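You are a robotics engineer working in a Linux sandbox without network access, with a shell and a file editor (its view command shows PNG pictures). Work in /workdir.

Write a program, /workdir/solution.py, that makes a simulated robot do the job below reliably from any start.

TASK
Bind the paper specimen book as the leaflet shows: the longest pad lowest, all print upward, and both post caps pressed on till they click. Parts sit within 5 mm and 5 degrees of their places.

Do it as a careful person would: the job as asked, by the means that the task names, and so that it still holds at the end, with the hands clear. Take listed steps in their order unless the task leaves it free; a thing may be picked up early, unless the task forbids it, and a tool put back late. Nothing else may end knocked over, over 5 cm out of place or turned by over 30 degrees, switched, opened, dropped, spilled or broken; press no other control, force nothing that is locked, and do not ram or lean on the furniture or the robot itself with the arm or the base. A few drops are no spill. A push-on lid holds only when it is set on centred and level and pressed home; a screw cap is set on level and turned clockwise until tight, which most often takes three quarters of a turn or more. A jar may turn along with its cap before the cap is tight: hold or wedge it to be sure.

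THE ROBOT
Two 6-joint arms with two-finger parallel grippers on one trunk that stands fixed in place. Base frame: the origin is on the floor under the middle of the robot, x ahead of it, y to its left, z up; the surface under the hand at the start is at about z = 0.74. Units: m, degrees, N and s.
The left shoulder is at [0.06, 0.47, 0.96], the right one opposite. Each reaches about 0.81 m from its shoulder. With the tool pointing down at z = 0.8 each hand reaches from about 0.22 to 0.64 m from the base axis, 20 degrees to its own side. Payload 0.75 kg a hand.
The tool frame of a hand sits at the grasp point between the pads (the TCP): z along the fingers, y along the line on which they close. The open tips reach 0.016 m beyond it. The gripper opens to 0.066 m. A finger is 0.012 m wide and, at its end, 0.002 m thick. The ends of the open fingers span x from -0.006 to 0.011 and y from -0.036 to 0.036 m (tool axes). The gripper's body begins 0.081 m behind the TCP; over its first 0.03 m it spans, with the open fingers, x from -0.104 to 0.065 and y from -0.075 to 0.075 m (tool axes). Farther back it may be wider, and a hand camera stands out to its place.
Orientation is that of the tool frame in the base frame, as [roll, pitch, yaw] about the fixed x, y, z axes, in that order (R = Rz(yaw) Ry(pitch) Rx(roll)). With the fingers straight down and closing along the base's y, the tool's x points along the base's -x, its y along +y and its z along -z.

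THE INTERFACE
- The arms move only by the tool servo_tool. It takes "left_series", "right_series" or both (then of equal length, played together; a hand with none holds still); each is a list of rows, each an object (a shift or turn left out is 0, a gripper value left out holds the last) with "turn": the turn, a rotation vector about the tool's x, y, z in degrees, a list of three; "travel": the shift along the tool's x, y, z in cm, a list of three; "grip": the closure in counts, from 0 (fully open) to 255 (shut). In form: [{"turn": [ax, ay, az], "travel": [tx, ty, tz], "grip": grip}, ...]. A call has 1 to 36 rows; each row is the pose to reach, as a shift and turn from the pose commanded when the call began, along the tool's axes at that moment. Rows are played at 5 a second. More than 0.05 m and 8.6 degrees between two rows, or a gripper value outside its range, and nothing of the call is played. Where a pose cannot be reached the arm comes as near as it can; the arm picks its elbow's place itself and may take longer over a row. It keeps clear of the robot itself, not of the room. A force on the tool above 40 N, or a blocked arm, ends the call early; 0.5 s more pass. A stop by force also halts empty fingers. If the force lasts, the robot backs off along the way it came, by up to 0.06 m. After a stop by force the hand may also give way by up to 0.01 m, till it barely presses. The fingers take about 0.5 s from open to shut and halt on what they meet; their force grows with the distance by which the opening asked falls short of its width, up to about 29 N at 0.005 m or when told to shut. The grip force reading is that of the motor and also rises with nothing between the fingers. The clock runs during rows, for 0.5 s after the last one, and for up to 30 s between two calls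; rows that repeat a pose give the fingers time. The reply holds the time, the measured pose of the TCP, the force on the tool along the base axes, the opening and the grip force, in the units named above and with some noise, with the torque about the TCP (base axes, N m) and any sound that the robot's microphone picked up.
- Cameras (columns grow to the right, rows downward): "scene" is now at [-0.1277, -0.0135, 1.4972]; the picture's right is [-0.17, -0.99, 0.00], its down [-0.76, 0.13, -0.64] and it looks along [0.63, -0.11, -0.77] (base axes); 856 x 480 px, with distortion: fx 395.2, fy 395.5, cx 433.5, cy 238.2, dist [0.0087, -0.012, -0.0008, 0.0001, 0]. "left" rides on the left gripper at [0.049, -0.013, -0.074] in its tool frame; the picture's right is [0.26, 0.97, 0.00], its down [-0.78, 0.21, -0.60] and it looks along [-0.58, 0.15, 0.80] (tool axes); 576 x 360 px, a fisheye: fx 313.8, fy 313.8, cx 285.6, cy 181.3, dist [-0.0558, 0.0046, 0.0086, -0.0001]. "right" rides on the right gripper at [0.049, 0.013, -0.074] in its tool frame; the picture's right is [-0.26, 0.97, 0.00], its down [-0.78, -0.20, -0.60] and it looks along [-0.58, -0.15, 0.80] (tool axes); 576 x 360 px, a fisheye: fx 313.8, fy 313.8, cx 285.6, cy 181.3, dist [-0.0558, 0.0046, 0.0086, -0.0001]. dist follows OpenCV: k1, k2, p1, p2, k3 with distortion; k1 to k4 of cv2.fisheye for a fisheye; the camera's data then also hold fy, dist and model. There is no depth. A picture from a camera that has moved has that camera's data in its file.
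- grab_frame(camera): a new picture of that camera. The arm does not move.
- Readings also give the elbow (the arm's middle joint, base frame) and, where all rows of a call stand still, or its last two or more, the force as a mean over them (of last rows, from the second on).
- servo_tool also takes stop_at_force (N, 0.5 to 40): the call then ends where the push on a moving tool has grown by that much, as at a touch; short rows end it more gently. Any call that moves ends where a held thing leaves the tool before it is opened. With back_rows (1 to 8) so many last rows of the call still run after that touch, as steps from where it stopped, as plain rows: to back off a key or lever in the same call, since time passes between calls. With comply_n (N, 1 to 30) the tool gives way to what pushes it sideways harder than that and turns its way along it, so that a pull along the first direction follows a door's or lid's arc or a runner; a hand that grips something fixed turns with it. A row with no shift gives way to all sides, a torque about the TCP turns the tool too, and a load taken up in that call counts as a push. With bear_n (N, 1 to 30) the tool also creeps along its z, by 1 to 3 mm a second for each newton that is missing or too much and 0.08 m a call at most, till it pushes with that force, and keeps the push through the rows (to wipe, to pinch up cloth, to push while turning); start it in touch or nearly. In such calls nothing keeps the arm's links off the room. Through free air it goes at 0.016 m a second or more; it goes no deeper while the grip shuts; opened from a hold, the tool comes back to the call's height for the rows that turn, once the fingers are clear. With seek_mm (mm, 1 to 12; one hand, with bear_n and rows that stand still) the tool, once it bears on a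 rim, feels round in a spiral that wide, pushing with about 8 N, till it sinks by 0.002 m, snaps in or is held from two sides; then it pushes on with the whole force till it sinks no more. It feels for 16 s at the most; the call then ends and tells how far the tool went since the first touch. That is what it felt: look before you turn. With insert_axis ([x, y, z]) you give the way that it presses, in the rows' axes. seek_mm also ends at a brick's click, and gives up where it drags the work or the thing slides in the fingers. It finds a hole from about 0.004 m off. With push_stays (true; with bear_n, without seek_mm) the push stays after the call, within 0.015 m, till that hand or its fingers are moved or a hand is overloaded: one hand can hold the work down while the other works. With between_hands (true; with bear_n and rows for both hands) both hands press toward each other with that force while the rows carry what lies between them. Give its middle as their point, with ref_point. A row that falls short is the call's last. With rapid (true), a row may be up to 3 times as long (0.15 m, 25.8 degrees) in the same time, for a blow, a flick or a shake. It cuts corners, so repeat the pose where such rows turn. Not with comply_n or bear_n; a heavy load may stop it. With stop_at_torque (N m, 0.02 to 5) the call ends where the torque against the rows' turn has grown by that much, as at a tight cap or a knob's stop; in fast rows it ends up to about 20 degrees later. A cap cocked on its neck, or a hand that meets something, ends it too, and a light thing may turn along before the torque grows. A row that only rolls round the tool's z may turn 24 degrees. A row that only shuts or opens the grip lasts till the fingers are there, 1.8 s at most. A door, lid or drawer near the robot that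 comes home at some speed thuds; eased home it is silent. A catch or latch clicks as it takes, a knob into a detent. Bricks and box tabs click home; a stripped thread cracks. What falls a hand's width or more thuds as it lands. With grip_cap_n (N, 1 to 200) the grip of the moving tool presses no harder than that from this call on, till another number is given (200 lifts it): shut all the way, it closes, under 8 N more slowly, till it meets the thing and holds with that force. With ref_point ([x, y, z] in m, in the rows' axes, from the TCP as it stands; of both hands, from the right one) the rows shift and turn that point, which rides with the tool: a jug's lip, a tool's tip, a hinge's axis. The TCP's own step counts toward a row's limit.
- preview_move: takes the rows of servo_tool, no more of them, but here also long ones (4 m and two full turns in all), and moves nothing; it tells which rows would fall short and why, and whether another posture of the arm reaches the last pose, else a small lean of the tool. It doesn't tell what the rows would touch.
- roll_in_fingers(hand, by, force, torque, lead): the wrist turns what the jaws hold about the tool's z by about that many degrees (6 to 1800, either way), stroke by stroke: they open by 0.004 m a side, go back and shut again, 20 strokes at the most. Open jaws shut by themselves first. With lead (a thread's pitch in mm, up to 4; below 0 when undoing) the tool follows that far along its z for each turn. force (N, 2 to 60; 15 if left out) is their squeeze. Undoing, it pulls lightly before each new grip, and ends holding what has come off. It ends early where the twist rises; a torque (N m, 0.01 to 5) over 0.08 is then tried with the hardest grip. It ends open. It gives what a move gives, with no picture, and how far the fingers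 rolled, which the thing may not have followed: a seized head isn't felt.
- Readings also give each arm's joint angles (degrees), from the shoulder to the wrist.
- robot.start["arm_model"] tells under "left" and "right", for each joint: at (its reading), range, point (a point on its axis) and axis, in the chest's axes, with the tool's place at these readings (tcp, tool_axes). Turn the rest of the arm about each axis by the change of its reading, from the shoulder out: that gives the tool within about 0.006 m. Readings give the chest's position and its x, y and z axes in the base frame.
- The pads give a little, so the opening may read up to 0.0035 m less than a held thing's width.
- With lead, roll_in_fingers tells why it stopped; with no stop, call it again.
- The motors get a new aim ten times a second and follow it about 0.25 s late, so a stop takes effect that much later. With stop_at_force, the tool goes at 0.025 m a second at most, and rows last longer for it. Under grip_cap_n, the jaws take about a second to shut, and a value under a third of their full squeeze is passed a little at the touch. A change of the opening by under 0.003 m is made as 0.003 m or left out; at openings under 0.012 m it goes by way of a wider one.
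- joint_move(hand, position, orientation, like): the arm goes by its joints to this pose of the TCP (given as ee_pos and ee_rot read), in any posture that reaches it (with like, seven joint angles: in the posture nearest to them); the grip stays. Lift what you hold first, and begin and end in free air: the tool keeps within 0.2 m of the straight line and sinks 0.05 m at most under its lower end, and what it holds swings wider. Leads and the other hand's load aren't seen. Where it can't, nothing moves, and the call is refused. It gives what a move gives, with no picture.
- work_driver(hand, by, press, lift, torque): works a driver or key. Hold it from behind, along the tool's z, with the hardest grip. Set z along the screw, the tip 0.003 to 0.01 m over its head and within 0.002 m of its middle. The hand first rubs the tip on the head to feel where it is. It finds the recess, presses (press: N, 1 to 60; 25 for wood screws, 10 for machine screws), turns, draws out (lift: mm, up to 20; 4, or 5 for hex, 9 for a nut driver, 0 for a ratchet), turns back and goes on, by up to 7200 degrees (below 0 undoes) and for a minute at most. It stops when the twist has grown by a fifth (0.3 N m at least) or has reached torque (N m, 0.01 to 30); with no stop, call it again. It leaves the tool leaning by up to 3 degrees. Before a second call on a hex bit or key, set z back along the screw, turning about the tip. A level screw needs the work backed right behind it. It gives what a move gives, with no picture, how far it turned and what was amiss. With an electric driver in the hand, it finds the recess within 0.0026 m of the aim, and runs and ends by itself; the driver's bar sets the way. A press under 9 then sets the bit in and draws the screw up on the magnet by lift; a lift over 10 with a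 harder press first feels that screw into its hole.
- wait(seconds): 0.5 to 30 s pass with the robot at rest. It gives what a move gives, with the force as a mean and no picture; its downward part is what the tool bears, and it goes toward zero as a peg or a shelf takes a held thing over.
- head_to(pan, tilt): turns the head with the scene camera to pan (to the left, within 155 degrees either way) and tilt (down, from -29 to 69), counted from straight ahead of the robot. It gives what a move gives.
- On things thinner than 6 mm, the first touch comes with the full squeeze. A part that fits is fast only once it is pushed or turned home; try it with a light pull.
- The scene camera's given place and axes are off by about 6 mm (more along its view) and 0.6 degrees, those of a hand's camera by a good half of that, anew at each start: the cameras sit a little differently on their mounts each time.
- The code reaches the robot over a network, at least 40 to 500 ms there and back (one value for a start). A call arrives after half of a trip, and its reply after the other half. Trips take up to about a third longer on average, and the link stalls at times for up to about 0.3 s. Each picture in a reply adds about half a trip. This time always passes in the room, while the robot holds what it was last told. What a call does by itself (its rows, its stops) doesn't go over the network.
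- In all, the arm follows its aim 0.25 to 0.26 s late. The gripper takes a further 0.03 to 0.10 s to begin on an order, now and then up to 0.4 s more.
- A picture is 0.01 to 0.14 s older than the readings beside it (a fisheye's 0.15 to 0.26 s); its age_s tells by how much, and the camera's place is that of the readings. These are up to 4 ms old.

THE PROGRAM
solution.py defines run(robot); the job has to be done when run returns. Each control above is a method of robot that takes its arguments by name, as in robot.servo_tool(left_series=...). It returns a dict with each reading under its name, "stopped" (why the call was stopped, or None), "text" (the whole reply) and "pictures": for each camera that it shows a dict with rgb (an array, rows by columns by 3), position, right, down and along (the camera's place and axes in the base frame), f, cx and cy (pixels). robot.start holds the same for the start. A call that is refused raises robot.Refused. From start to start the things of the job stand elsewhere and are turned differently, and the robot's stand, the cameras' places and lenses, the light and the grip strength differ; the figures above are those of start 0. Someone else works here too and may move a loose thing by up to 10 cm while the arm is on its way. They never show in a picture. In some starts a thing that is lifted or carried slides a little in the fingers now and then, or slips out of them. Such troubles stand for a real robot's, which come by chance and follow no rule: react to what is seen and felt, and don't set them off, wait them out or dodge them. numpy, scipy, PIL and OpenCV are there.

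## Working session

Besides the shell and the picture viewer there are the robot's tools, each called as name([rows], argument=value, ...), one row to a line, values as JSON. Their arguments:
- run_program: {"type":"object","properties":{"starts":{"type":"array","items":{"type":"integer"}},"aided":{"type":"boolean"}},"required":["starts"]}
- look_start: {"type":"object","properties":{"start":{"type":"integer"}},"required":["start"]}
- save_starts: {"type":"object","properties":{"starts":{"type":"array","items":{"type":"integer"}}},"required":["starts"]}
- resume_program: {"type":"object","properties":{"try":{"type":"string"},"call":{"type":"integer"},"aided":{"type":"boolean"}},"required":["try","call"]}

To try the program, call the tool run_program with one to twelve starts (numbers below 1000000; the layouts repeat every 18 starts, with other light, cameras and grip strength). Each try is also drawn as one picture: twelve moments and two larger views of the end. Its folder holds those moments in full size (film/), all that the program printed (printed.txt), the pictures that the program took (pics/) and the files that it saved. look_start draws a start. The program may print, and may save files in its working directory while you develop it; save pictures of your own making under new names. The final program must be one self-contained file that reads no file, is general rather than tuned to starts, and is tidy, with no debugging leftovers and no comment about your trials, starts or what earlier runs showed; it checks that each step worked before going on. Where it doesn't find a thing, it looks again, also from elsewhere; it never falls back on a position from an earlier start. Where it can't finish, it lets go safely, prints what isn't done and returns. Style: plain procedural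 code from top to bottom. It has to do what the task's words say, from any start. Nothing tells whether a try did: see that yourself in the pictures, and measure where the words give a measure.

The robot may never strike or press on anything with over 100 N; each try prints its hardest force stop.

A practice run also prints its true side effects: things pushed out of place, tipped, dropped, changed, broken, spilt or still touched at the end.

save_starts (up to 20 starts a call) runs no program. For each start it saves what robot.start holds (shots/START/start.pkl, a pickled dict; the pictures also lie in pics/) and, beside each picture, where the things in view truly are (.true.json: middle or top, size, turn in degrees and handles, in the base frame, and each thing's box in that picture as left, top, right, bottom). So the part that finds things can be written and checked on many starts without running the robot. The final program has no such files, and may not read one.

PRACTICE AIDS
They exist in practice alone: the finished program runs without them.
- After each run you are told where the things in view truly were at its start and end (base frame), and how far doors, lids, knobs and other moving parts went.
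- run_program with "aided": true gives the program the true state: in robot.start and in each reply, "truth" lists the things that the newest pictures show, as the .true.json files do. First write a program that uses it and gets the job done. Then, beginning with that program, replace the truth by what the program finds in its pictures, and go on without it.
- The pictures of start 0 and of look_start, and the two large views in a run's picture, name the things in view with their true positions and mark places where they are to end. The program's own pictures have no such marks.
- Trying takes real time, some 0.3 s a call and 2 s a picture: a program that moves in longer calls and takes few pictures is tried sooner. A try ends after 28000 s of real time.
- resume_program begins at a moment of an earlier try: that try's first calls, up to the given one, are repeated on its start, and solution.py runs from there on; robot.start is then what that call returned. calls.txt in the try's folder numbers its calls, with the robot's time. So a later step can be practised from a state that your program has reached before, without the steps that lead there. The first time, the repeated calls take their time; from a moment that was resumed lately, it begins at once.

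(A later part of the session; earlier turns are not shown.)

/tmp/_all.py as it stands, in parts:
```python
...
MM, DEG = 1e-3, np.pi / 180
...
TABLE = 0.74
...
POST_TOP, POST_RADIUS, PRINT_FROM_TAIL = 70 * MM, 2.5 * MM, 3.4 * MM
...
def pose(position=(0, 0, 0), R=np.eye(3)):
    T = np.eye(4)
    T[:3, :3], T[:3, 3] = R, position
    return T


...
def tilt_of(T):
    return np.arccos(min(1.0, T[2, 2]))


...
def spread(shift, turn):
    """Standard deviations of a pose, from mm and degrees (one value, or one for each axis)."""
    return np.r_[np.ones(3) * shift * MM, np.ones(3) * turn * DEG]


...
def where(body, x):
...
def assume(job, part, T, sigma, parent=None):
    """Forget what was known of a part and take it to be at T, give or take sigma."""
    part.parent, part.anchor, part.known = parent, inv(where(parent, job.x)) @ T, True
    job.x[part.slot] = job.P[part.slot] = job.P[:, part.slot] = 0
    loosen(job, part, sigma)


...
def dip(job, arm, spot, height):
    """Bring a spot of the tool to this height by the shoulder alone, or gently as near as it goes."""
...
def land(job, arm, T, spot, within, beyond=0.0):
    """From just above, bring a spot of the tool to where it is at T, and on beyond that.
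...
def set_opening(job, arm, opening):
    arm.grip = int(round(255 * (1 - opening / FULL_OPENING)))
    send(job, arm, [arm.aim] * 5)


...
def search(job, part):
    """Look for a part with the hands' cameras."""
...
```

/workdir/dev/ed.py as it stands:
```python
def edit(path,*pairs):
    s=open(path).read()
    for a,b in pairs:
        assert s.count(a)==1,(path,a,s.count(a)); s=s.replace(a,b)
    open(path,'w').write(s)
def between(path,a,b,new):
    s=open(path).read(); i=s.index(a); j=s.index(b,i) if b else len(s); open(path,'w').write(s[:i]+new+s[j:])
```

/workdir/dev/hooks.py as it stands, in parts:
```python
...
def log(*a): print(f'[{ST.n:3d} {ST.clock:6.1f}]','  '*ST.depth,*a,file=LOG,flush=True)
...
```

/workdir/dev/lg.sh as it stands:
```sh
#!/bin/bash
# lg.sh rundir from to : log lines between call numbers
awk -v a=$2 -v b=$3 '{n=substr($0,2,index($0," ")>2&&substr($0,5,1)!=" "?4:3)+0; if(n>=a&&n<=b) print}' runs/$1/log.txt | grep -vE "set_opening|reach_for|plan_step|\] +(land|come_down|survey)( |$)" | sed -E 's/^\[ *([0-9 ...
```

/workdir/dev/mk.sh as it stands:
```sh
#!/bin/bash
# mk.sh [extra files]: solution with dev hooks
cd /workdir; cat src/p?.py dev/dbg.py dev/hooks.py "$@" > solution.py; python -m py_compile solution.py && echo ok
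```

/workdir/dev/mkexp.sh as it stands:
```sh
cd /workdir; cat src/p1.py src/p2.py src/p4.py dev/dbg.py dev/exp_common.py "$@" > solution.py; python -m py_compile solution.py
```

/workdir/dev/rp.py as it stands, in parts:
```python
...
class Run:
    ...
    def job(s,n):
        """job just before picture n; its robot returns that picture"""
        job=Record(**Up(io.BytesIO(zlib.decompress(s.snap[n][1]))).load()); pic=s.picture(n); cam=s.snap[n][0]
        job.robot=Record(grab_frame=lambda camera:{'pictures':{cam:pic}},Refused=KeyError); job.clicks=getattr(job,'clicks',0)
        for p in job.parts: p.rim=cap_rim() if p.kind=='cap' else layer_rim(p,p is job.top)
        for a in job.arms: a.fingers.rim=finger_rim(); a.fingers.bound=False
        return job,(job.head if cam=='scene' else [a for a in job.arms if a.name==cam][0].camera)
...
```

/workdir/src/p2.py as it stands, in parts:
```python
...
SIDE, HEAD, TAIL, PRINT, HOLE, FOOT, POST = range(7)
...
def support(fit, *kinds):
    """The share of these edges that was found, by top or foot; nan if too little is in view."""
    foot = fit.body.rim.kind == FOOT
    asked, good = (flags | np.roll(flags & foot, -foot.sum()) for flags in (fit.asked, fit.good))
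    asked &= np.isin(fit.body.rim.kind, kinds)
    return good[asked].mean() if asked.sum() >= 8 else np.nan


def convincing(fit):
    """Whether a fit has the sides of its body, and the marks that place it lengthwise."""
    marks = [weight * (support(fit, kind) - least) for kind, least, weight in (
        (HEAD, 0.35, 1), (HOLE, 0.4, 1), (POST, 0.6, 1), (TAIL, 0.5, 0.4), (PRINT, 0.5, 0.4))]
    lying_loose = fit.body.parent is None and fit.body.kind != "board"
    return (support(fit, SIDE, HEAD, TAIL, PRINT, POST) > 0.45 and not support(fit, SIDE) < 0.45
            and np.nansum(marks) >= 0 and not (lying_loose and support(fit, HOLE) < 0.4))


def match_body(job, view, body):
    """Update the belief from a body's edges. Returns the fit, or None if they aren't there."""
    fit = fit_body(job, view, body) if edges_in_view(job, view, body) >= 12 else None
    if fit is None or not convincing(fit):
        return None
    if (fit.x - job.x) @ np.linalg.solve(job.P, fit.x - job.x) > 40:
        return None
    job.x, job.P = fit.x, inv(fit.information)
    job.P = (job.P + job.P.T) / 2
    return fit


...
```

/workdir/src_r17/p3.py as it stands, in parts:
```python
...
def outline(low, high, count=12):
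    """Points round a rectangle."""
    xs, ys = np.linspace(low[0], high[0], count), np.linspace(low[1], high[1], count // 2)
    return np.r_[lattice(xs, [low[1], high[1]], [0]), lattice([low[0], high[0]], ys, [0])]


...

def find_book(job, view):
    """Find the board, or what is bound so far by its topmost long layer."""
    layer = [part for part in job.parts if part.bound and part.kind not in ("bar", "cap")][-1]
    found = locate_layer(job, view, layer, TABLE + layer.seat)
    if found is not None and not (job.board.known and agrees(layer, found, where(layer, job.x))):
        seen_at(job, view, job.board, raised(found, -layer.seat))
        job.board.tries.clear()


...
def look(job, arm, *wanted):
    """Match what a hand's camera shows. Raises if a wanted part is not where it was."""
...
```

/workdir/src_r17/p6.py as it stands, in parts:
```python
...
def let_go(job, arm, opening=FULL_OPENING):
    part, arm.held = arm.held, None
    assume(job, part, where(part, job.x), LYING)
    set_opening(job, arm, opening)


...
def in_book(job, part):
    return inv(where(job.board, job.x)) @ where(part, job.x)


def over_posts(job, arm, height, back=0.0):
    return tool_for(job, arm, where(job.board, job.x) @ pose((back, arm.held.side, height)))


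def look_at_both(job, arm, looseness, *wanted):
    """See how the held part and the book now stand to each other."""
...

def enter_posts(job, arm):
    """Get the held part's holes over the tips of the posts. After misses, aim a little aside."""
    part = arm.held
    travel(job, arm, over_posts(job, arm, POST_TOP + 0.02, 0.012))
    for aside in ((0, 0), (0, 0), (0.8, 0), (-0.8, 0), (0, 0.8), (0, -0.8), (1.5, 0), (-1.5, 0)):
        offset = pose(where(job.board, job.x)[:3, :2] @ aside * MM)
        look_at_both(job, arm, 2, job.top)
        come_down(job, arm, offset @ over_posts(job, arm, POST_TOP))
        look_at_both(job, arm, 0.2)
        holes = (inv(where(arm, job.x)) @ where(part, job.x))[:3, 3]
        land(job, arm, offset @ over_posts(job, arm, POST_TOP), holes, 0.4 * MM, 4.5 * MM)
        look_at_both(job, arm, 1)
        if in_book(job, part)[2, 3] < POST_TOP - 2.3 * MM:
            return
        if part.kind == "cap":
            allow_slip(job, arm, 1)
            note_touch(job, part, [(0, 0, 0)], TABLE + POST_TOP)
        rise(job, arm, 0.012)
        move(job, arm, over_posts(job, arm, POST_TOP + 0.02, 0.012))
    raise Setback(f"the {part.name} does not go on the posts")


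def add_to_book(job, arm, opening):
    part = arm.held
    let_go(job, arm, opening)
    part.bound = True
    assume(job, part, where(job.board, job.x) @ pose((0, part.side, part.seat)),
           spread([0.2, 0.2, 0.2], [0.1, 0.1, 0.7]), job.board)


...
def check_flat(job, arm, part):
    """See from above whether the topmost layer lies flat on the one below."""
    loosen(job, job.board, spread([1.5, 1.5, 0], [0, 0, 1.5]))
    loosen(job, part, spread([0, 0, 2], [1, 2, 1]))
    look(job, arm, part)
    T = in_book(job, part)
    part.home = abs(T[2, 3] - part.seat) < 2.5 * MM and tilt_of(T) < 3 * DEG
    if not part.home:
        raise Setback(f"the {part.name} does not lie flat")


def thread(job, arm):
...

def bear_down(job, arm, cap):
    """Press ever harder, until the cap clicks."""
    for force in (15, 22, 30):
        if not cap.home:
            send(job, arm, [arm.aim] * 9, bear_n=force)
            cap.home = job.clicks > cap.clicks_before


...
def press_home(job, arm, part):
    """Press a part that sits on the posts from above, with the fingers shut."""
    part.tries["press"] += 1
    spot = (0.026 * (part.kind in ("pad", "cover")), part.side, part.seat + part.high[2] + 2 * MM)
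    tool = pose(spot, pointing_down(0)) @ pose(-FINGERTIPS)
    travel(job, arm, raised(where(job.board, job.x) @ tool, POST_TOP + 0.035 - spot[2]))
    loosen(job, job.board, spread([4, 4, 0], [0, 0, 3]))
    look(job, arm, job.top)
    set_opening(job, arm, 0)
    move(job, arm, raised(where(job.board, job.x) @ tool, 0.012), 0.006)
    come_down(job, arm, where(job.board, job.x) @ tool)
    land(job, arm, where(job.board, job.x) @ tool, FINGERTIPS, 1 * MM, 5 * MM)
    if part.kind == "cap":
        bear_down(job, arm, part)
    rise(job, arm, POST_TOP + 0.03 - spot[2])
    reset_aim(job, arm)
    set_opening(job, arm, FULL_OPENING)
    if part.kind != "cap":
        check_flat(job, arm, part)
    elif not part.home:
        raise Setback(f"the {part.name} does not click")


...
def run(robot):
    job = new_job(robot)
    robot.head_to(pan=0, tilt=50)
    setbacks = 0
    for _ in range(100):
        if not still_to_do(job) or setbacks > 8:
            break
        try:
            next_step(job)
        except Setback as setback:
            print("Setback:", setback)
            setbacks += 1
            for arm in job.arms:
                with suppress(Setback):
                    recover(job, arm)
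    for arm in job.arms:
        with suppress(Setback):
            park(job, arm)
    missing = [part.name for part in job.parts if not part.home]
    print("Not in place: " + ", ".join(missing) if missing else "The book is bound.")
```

```bash
cd /workdir; for s in 2 17; do echo == $s; grep -E "PLAN|SETBACK|snap" runs/017_start$s/log.txt | sed -E 's/^\[ *([0-9]+) +[0-9.]+\] +/\1 /; s/  +/ /g; s/PLAN //' | cut -c1-90; done; echo; for d in runs/016_* runs/017_*; do grep -A1 "heard: snap" $d/log.txt | grep -o "F \[.*" | sed -E "s/F \[[^,]*, [^,]*, ([^]]*)\] op ([0-9.]*) \{'bear_n': ([0-9]*)\}/\3:\1/" | tr '\n' ' '; echo -n "| "; done
```

```text
== 2
22 back board right ('drag', 0.09, 120, -35) (0.597,-0.123,0.7401,121)
35 back board left ('carry', 0.131, 0, -35) (0.539,0.304,0.7400,101)
56 green pad right ('carry', 0.088, 180, -35) (0.537,-0.126,0.7400,96)
75 green pad left ('carry', 0.128, 0, -35) (0.432,0.299,0.7400,92)
93 green pad left ('bind', 0.014, 0, 0) None
115 pink pad left ('bind', 0.012, 0, 0) None
140 blue pad right ('drag', 0.069, 60, -20) (0.618,-0.462,0.7400,85)
153 spine bar left ('carry', 0.0, 90, 0) (0.532,0.219,0.7400,20)
171 blue pad right ('carry', 0.037, 0, -35) (0.502,0.087,0.7400,-144)
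190 blue pad left ('bind', 0.01, 0, 0) None
221 yellow pad left ('drag', 0.06, 330, -35) (0.642,0.210,0.7401,-143)
236 yellow pad left ('carry', 0.06, 0, -18) (0.412,0.424,0.7400,-89)
241 SETBACK the yellow pad is not where it was
246 yellow pad left ('carry', 0.088, 0, -18) (0.411,0.430,0.7400,-91)
264 yellow pad left ('bind', 0.008, 0, 0) None
290 orange pad left ('bind', 0.006, 0, 0) None
314 white pad right ('carry', 0.041, 0, -35) (0.417,0.103,0.7400,-85)
331 white pad left ('bind', 0.004, 0, 0) None
359 front cover right ('carry', 0.031, 0, -18) (0.414,0.069,0.7400,-96)
379 front cover left ('bind', 0.004, 0, 0) None
406 spine bar left ('bind', 0, 180, 0) None
436 first cap right ('carry', 0.0, 300, -18) (0.383,0.037,0.7400,-95)
458 first cap left ('bind', 0, 180, 0) None
505 TEXT heard: snap
510 second cap right ('carry', 0.0, 270, -18) (0.387,0.022,0.7400,-0)
531 second cap left ('bind', 0, 90, 0) None
569 TEXT heard: snap
== 17
22 back board left ('carry', 0.09, 180, 35) (0.565,0.443,0.7400,127)
42 green pad right ('carry', 0.088, 180, 0) (0.350,0.028,0.7400,-89)
47 SETBACK the green pad is not where it was
52 green pad right ('carry', 0.088, 180, 0) (0.342,0.017,0.7400,-87)
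71 green pad left ('bind', 0.014, 0, 0) None
98 pink pad left ('bind', 0.012, 0, 0) None
128 blue pad right ('carry', 0.069, 180, 18) (0.349,-0.017,0.7400,-92)
147 blue pad left ('bind', 0.01, 0, 0) None
174 yellow pad left ('bind', 0.008, 0, 0) None
198 orange pad left ('bind', 0.006, 0, 0) None
258 white pad right ('carry', 0.061, 0, -35) (0.499,0.111,0.7400,-108)
278 white pad left ('bind', 0.004, 0, 0) None
393 front cover left ('bind', 0.004, 0, 0) None
420 spine bar right ('carry', 0.0, 270, -18) (0.360,0.027,0.7400,-64)
440 spine bar left ('bind', 0, 0, 0) None
464 first cap right ('carry', 0.0, 240, -35) (0.380,0.040,0.7400,42)
485 first cap left ('bind', 0, 30, 0) None
510 TEXT heard: snap
516 second cap right ('carry', 0.0, 300, 0) (0.346,-0.001,0.7400,-6)
537 second cap left ('bind', 0, 180, 0) None
567 TEXT heard: snap

22:24.6 | | 15:18.0 22:28.6 | | 15:17.7 15:16.8 | 22:25.7 15:18.8 | 15:19.2 22:22.4 | 15:17.8 15:18.1 | 22:26.5 15:17.0 | 22:24.6 15:15.6 | 15:17.4 22:24.5 | 22:24.0 15:16.7 | 15:19.1 15:18.9 | | 15:18.8 15:17.5 | | 
```

```bash
cd /workdir; dev/lg.sh 017_start17 284 393 200 | grep -E "held|landed|look" | sed -E 's/ err\[.*//' ; for d in runs/017_*; do echo -n "$(basename $d): "; awk '/thread |fit_cap /{if(n)printf "%d ",n; n=0} /come_down/{n++} END{print n}' $d/log.txt; done
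```

```text
286 landed [0.4 1.5 0.6] rot [ 0.1 0.5 -0.2] F [-2.6, 2.1, -0.4]
291 look *white:6/9/9/9/. *orang:9/9/./9/7
291 held [-3.2 0.2 -3. 0.9 0.9 0.8] in book [12.8 0.5 90.1 0.5 0.6 1.2]
293 look *white:6/9/9/9/. orang:9/9/././.
293 held [-3.2 0.2 -3. 0.9 1. 0.8] in book [-2. -0.2 75.1 -0.6 0.3 -0.1]
296 landed [-0.2 -0.6 -2. ] rot [-0.1 -0.1 -0.3] F [6.9, -0.8, -0.8]
297 look *white:6/9/9/9/. orang:9/9/././.
297 held [-3.1 0.2 -2.9 0.9 1. 0.9] in book [ 0.1 0.6 68.5 0.1 -0.3 0.3]
300 look *white:6/9/9/9/. *orang:9/9/./9/6
300 held [-3.1 0.2 -3. 1. 1. 0.7] in book [13.5 0.7 90.9 0.3 -0.4 -0.2]
302 look *white:6/9/9/9/. orang:9/9/././.
302 held [-3.1 0.2 -3. 1. 1.1 0.8] in book [-1.2 -0.7 75.2 -0.3 0.3 0.4]
312 landed [-0.1 -0.8 -2.3] rot [-0.4 -0.2 -0.5] F [1.0, 0.8, -1.7]
313 look *white:6/9/9/9/. orang:9/9/././.
313 held [-3.2 0.2 -2.9 0.9 1.1 0.9] in book [-0.4 0.3 68.2 0.4 -0.4 0.4]
316 look *white:6/9/9/9/. *orang:9/9/./9/8
316 held [-3.1 0.2 -2.8 0.9 1.2 0.7] in book [12.2 0.4 91. 0.1 -0.2 0.3]
318 look *white:6/9/9/9/. orang:9/9/././.
318 held [-3.2 0.2 -2.9 1. 1.1 0.8] in book [ 1.6 -0.6 74.9 -0.2 0. 0.2]
328 landed [-0.4 -0. -1.8] rot [-0.1 -0.4 -0.4] F [-0.1, -0.4, -0.8]
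329 look *white:6/9/9/9/. orang:9/9/././.
329 held [-3.2 0.2 -2.9 0.9 1.2 0.8] in book [-0.1 0.4 68.5 0.2 -0.6 0.1]
332 look *white:6/9/9/9/. *orang:9/9/./9/8
332 held [-3.1 0.2 -2.9 0.9 1.2 0.8] in book [13.3 -0.7 91. -0.1 -0.2 0.1]
334 look *white:6/9/9/9/. orang:9/9/././.
334 held [-3.2 0.2 -2.9 0.9 1.2 0.8] in book [-0. -0.8 73.2 -0.2 -0.1 -0.2]
343 landed [-0.1 0. -2.7] rot [-0.1 -0.1 0.2] F [-2.4, 0.1, -2.1]
344 look *white:6/9/9/9/. orang:9/9/././.
344 held [-3.2 0.2 -2.9 0.9 1.2 0.8] in book [-0.4 0.1 67.8 0.1 -0.3 -0.6]
347 look *white:6/9/9/9/. *orang:9/9/./9/8
347 held [-3.1 0.2 -3. 1. 1.2 0.8] in book [11.1 -0.7 90.9 0. -0.3 0.5]
349 look *white:6/9/9/9/. orang:9/9/././.
349 held [-3.2 0.2 -3. 1. 1.2 0.8] in book [ 0.5 -0.8 75.7 -0.3 0.5 0.1]
354 landed [ 0.1 0.5 -2.5] rot [-0.1 0.2 -0.1] F [-0.8, 0.5, -0.8]
355 look *white:6/9/9/9/. orang:9/9/././.
355 held [-3.1 0.2 -2.9 0.9 1.3 0.8] in book [-0.5 0.2 67.9 0.1 0.1 -0.5]
358 look *white:6/9/7/9/. *orang:9/9/./9/8
358 held [-3.2 0.1 -2.8 0.3 1.4 0.2] in book [11.8 -1. 91.9 -0.6 0.2 0. ]
360 look *white:6/9/9/9/. orang:9/9/././.
360 held [-3.3 0.1 -2.7 0.1 1.4 0.1] in book [-1.7 -2.4 76.2 -0.6 0.4 -0.1]
366 landed [0. 0. 0.3] rot [-0. -0. 0.] F [-7.9, 1.0, -0.3]
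367 look *white:6/9/9/9/. orang:9/9/././.
367 held [-3.2 0.2 -2.9 0.6 1.4 0.7] in book [ 0.8 -0.9 70.7 0.7 -0.2 0.6]
370 look *white:6/9/9/9/. *orang:9/9/./9/8
370 held [-3.1 0.2 -2.9 0.8 1.4 0.7] in book [12.1 0.3 90.8 -0.1 -0.3 0.5]
372 look *white:6/9/9/9/. orang:9/9/././.
372 held [-3.1 0.2 -2.9 0.8 1.4 0.8] in book [ 2.1 -1.1 75.3 -0.5 0.1 -0. ]
376 landed [ 0. -0.8 -1.7] rot [ 0.1 -0.1 0.1] F [-1.2, 0.7, -0.2]
377 look *white:6/9/9/9/. orang:9/9/././.
377 held [-3.2 0.2 -2.9 0.9 1.5 0.8] in book [ 0.2 0.4 68.7 -0. -0.3 -0.6]
380 look *white:6/9/9/9/. *orang:9/9/./9/8
380 held [-3.2 0.2 -2.8 0.7 1.5 0.6] in book [11. 0.2 90.1 -0.4 -0.3 -0.2]
382 look *white:6/9/9/9/. orang:./9/././.
382 held [-3.3 0.2 -2.9 0.8 1.5 0.6] in book [-3.4 -1. 75.2 -0.2 0.5 0.3]
386 landed [-0.1 -0.2 -2.3] rot [-0.7 -0.2 -0.2] F [-1.0, 0.6, 1.1]
387 look *white:6/9/9/9/. orang:9/9/././.
387 held [-3.2 0.2 -2.9 0.9 1.5 0.7] in book [-0.6 0.2 67.6 0.9 -0.4 0.4]
391 look finge:9/./././. *white:8/9/9/9/9 orang:-- yello:./9/6/./.
017_start10: 1 1 1 1 1 1 1 1 1 1
017_start11: 1 1 1 1 2 2 5 1 2 1
017_start12: 1 1 1 1 1 1 1 1 2 1
017_start14: 1 1 1 1 1 1 1 1 2 1
017_start15: 1 1 1 1 1 1 1 1 1 1
017_start16: 1 1 1 1 1 1 1 1 1 2
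017_start17: 1 1 1 1 4 8 1 1 1 1
017_start2: 1 1 1 1 1 1 1 1 2 2
017_start4: 1 1 1 1 1 1 2 1 1 2
017_start5: 1 1 1 1 4 3
017_start7: 1 1 1 1 1 1 1 1 1 1
017_start8: 1 1 1
```

```bash
cd /workdir; python - <<'E'
import re,glob
import numpy as np
L={'cap':[],'layer':[]}
for d in sorted(glob.glob('runs/01[67]_*')):
    ls=open(d+'/log.txt').read().split('\n'); kind=None
    for i,l in enumerate(ls):
        if ' thread ' in l: kind='layer'
        if ' fit_cap ' in l: kind='cap'
        if ' put_down ' in l or ' take ' in l or 'press_home' in l: kind=None
        m=re.search(r'landed \[(.*?)\].*F \[(.*?)\]',l)
        if m and kind:
            h=[x for x in ls[i+1:i+5] if 'in book' in x]
            if not h: continue
            b=np.array(re.search(r'in book \[(.*)\]',h[0]).group(1).split(),float); a=np.array(m.group(1).split(),float)
            L[kind].append((70-b[2],-a[2],float(m.group(2).split(',')[2]),np.hypot(b[0],abs(b[1])-17.1*(kind=='cap')),d[5:],l[1:4]))
for k,v in L.items():
    print(k,len(v),'depth hist',np.histogram([x[0] for x in v],np.arange(-2,7,.5))[0],'from -2 by .5')
    for x in sorted(v):
        if x[0]<2.3 or (k=='cap' and x[0]<3): print('  depth %.1f arm %.1f Fz %.1f off %.1f'%x[:4],*x[4:])
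E
```

```text
cap 24 depth hist [ 0  0  0  0  0  0  0  0  0  2  3 10  7  2  0  0  0] from -2 by .5
  depth 2.8 arm 2.6 Fz -1.2 off 0.9 016_start6 345
  depth 2.9 arm 2.9 Fz -0.2 off 0.9 017_start17 508
layer 136 depth hist [ 0  1  2  2  1  2  4  6  8  8 11 24 20 25 11  4  5] from -2 by .5
  depth -1.3 arm -1.3 Fz 0.1 off 1.9 016_start9 146
  depth -0.8 arm -0.4 Fz 2.1 off 0.9 017_start17 241
  depth -0.7 arm -0.3 Fz -0.3 off 1.2 017_start17 366
  depth -0.5 arm -0.7 Fz 1.4 off 0.5 016_start1 198
  depth -0.5 arm -0.3 Fz 4.8 off 1.3 017_start11 288
  depth 0.2 arm 0.1 Fz 1.3 off 0.1 017_start5 348
  depth 0.5 arm 0.3 Fz 1.4 off 1.3 017_start11 316
  depth 0.7 arm 0.8 Fz 0.1 off 0.2 017_start5 360
  depth 1.1 arm 1.4 Fz -1.5 off 0.4 016_start1 321
  depth 1.1 arm 1.6 Fz -0.2 off 0.8 017_start11 297
  depth 1.2 arm 1.8 Fz -0.4 off 0.8 017_start11 248
  depth 1.3 arm 1.7 Fz -0.2 off 0.4 017_start17 376
  depth 1.5 arm 1.8 Fz -0.8 off 0.4 017_start17 328
  depth 1.5 arm 2.0 Fz -0.8 off 0.6 017_start17 296
  depth 1.8 arm 2.1 Fz -0.7 off 0.6 017_start17 231
  depth 1.8 arm 2.3 Fz -1.7 off 0.5 017_start17 312
  depth 1.8 arm 2.4 Fz -0.4 off 0.5 017_start17 216
  depth 1.9 arm 1.8 Fz 0.0 off 0.5 017_start4 307
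  depth 2.1 arm 2.5 Fz -0.8 off 0.5 017_start17 354
  depth 2.2 arm 2.0 Fz -1.4 off 1.2 017_start11 307
  depth 2.2 arm 2.7 Fz -2.1 off 0.4 017_start17 343
  depth 2.2 arm 2.8 Fz 0.1 off 0.7 017_start11 192
```

```bash
cd /workdir; export OMP_NUM_THREADS=1 OPENBLAS_NUM_THREADS=1; python - <<'E'
exec(open('dev/ed.py').read())
between('src/p2.py','def convincing(fit):','def match_body','''def convincing(fit):
    """Whether a fit has the marks that place its body lengthwise, and enough of its outline."""
    marks = np.nansum([weight * (support(fit, kind) - least) for kind, least, weight in (
        (HEAD, 0.35, 1), (HOLE, 0.4, 1), (POST, 0.6, 1), (TAIL, 0.5, 0.4), (PRINT, 0.5, 0.4))])
    lying_loose = fit.body.parent is None and fit.body.kind != "board"
    return (marks >= 0 and support(fit, SIDE, HEAD, TAIL, PRINT, POST) > 0.45
            and not support(fit, SIDE) < 0.45 - 0.15 * marks
            and not (lying_loose and support(fit, HOLE) < 0.4))


''')
edit('src/p3.py',
('''def find_book(job, view):
    """Find the board, or what is bound so far by its topmost long layer."""
    layer = [part for part in job.parts if part.bound and part.kind not in ("bar", "cap")][-1]
''','''def top_leaf(job):
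    """The topmost long layer of what is bound so far."""
    return [part for part in job.parts if part.bound and part.kind not in ("bar", "cap")][-1]


def find_book(job, view):
    layer = top_leaf(job)
'''))
edit('src/p6.py',
('''        land(job, arm, offset @ over_posts(job, arm, POST_TOP), holes, 0.4 * MM, 4.5 * MM)
        look_at_both(job, arm, 1)
        if in_book(job, part)[2, 3] < POST_TOP - 2.3 * MM:
            return
''','''        land(job, arm, offset @ over_posts(job, arm, POST_TOP), holes, 0.4 * MM, 4.5 * MM)
        if has_entered(job, arm):
            return
        dip(job, arm, holes, TABLE + POST_TOP - 5.5 * MM)
        if has_entered(job, arm):
            return
'''),
('''def enter_posts(job, arm):''','''def has_entered(job, arm):
    look_at_both(job, arm, 1)
    return in_book(job, arm.held)[2, 3] < POST_TOP - 2.3 * MM


def enter_posts(job, arm):'''),
('''def add_to_book(job, arm, opening):
    part = arm.held
    let_go(job, arm, opening)
    part.bound = True
    assume(job, part, where(job.board, job.x) @ pose((0, part.side, part.seat)),
           spread([0.2, 0.2, 0.2], [0.1, 0.1, 0.7]), job.board)
''','''def assume_seated(job, part):
    part.bound = True
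    assume(job, part, where(job.board, job.x) @ pose((0, part.side, part.seat)),
           spread([0.2, 0.2, 0.2], [0.1, 0.1, 0.7]), job.board)


def add_to_book(job, arm, opening):
    part = arm.held
    let_go(job, arm, opening)
    assume_seated(job, part)
'''),
('''    look(job, arm, part)
    T = in_book(job, part)
    part.home = abs(T[2, 3] - part.seat) < 2.5 * MM and tilt_of(T) < 3 * DEG
''','''    try:
        look(job, arm, part)
        T = in_book(job, part)
    finally:
        assume_seated(job, part)
    part.home = abs(T[2, 3] - part.seat) < 3.5 * MM and tilt_of(T) < 4 * DEG
'''),
('''def bear_down(job, arm, cap):
    """Press ever harder, until the cap clicks."""
    for force in (15, 22, 30):
''','''def bear_down(job, arm, cap, forces):
    """Press ever harder, until the cap clicks."""
    for force in forces:
'''),
("        bear_down(job, arm, cap)\n","        bear_down(job, arm, cap, (15, 22))\n"),
("        bear_down(job, arm, part)\n","        bear_down(job, arm, part, (15, 22, 26))\n"),
('''    look(job, arm, job.top)
    set_opening(job, arm, 0)
''','''    look(job, arm, top_leaf(job))
    set_opening(job, arm, 0)
'''),
("for _ in range(100):","for _ in range(150):"),("setbacks > 8","setbacks > 20"))
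E
(time N=40 python dev/reg.py p $(cat /tmp/R17) >/tmp/r1.txt) 2>&1 | grep real; grep -c was /tmp/r1.txt; grep -v was /tmp/r1.txt;  grep -e '-- was' /tmp/r1.txt; cp /tmp/reg_new.pkl /tmp/reg_ref.pkl
```

```text
real	2m29.480s
100
perturb 0 right 590 none 10 WRONG 4
perturb 1 right 600 none 3 WRONG 1
perturb 2 right 394 none 206 WRONG 4
perturb 3 right 444 none 149 WRONG 11
perturb 4 right 592 none 9 WRONG 3
perturb 5 right 345 none 254 WRONG 5
17:2 61 green  [-16   0   0] 9/./././. 14.6
17:2 536 secon  [-16   0   0] 5/./././. 3.6
17:2 563 spine b [-4.  1. -4.] ./9/././. 5.7
17:2 563 spine b [13. 14. -4.] ./9/././. 14.4
17:4 71 pink   [-16   0   0] 9/./5/./. 10.7
17:4 271 orang b [-43.   2.  -8.] 6/./././. 45.6
17:4 311 white b [-16   0   0] 5/././5/5 12.1
17:4 385 secon  [7 0 0] 8/./././. 1.6
17:4 385 secon  [-7  0  0] 8/./././. 1.8
17:5 214 orang  [-16   0   0] 9/./5/./. 10.4
17:7 324 first  [16  0  0] 5/./././. 13.1
17:7 326 first  [-16   0   0] 5/./././. 9.8
17:10 206 orang b [ 8. -3. -4.] 9/2/./8/. 17.9
17:10 244 front  [7 0 0] 5/./9/8/. 5.7
17:10 244 front  [16  0  0] 6/./9/5/. 5.6
17:12 99 blue   [-16   0   0] 9/./5/./. 11.0
17:12 350 secon  [16  0  0] 6/./././. 1.6
17:14 118 green b [-30.   5.  -2.] 6/./././. 28.9
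17:14 153 blue  b [-16   0   0] 8/./7/7/4 13.6
17:14 184 orang  [-16   0   0] 9/./5/./. 10.4
17:16 383 first  [-16   0   0] 5/./././. 2.9
17:16 412 secon  [7 0 0] 6/./././. 2.9
17:16 412 secon  [16  0  0] 7/./././. 2.8
17:16 441 spine b [ 9. 17. -3.] ./6/././. 21.3
17:17 84 back  b [-6. -1. -7.] 6/././2/8 3.0
17:17 263 white  [-16   0   0] 9/./5/./. 10.7
17:17 332 orang b [7 0 0] 9/2/./7/. 18.3
17:17 358 orang b [ 7. -1.  1.] 9/2/./6/. 18.1
993 fits
17:4 414 spine bar  bound -- was -- moved 0.0
17:5 204 orange pad   -- was -- moved 0.0
17:5 386 white pad   -- was -- moved 0.0
17:11 72 pink pad   -- was -- moved 0.0
17:16 150 yellow pad   -- was 9/./././. moved 11.3
17:17 47 green pad   -- was -- moved 0.0
```

```bash
cd /workdir; export OMP_NUM_THREADS=1 OPENBLAS_NUM_THREADS=1; dev/lg.sh 017_start16 145 160; S=1.5 python dev/dv.py 17:16/150/4 17:16/152/4 17:4/71/2
```

```text
146 found back[ 1.5 -10.1 0.1] yaw-2 yello[18.8 -9.2 -0.1] yaw0 orang[10.5 -1.7 0.1] yaw0 white[ 4. -9.6 -0.1] yaw-0 front[ 7.7 -1.9 -5. ] yaw-0 spine[ 5.9 -2.8 -0.2] yaw
146 PLAN yellow pad left ('drag', 0.06, 270, -35) (0.561,0.219,0.7399,-95)
146 drag left yellow pad ('drag', 0.06, 270, -35) (0.561,0.219,0.7399,-95)
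150 look finge:5/./././. *yello:9/./././. err[ 8. -8.4 -0.1] yaw-0 ttilt0
152 look finge:-- *yello:9/9/./9/. err[ 7.6 1.2 -0.1] yaw-0 ttilt0
154 opening 0.0278 0.1
158 opening 0.0659 0.1
17:16/150/4 yellow pad [1.0, nan, nan, 0.0, nan, nan, nan] asked [66, 3, 0, 21, 0, 0, 0] maha 13.3 top [[235.0, 228.0, 141.0], [237.0, 229.0, 130.0]] table [124. 130. 123.]
17:16/152/4 yellow pad [1.0, 1.0, nan, nan, 1.0, nan, nan] asked [64, 11, 0, 7, 16, 0, 0] maha 7.4 top [[247.0, 238.0, 152.0], [217.0, 208.0, 112.0]] table [107. 113. 107.]
17:4/71/2 pink pad [1.0, nan, nan, 1.0, nan, nan, nan] asked [56, 0, 0, 21, 0, 0, 0] maha 1.0 top [[251.0, 221.0, 228.0], [253.0, 222.0, 229.0]] table [163. 164. 154.]
```

View /workdir/v.png

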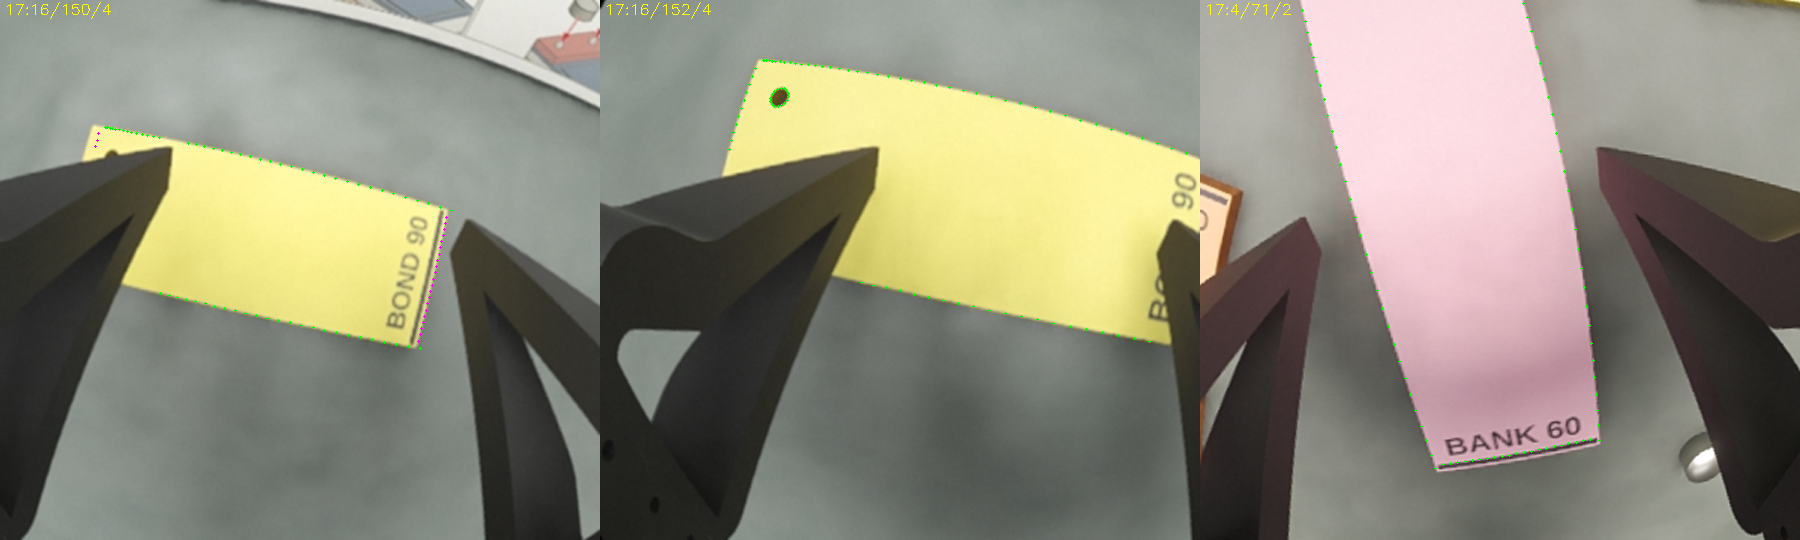

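```bash
cd /workdir; dev/mk.sh
```

```text
ok
```

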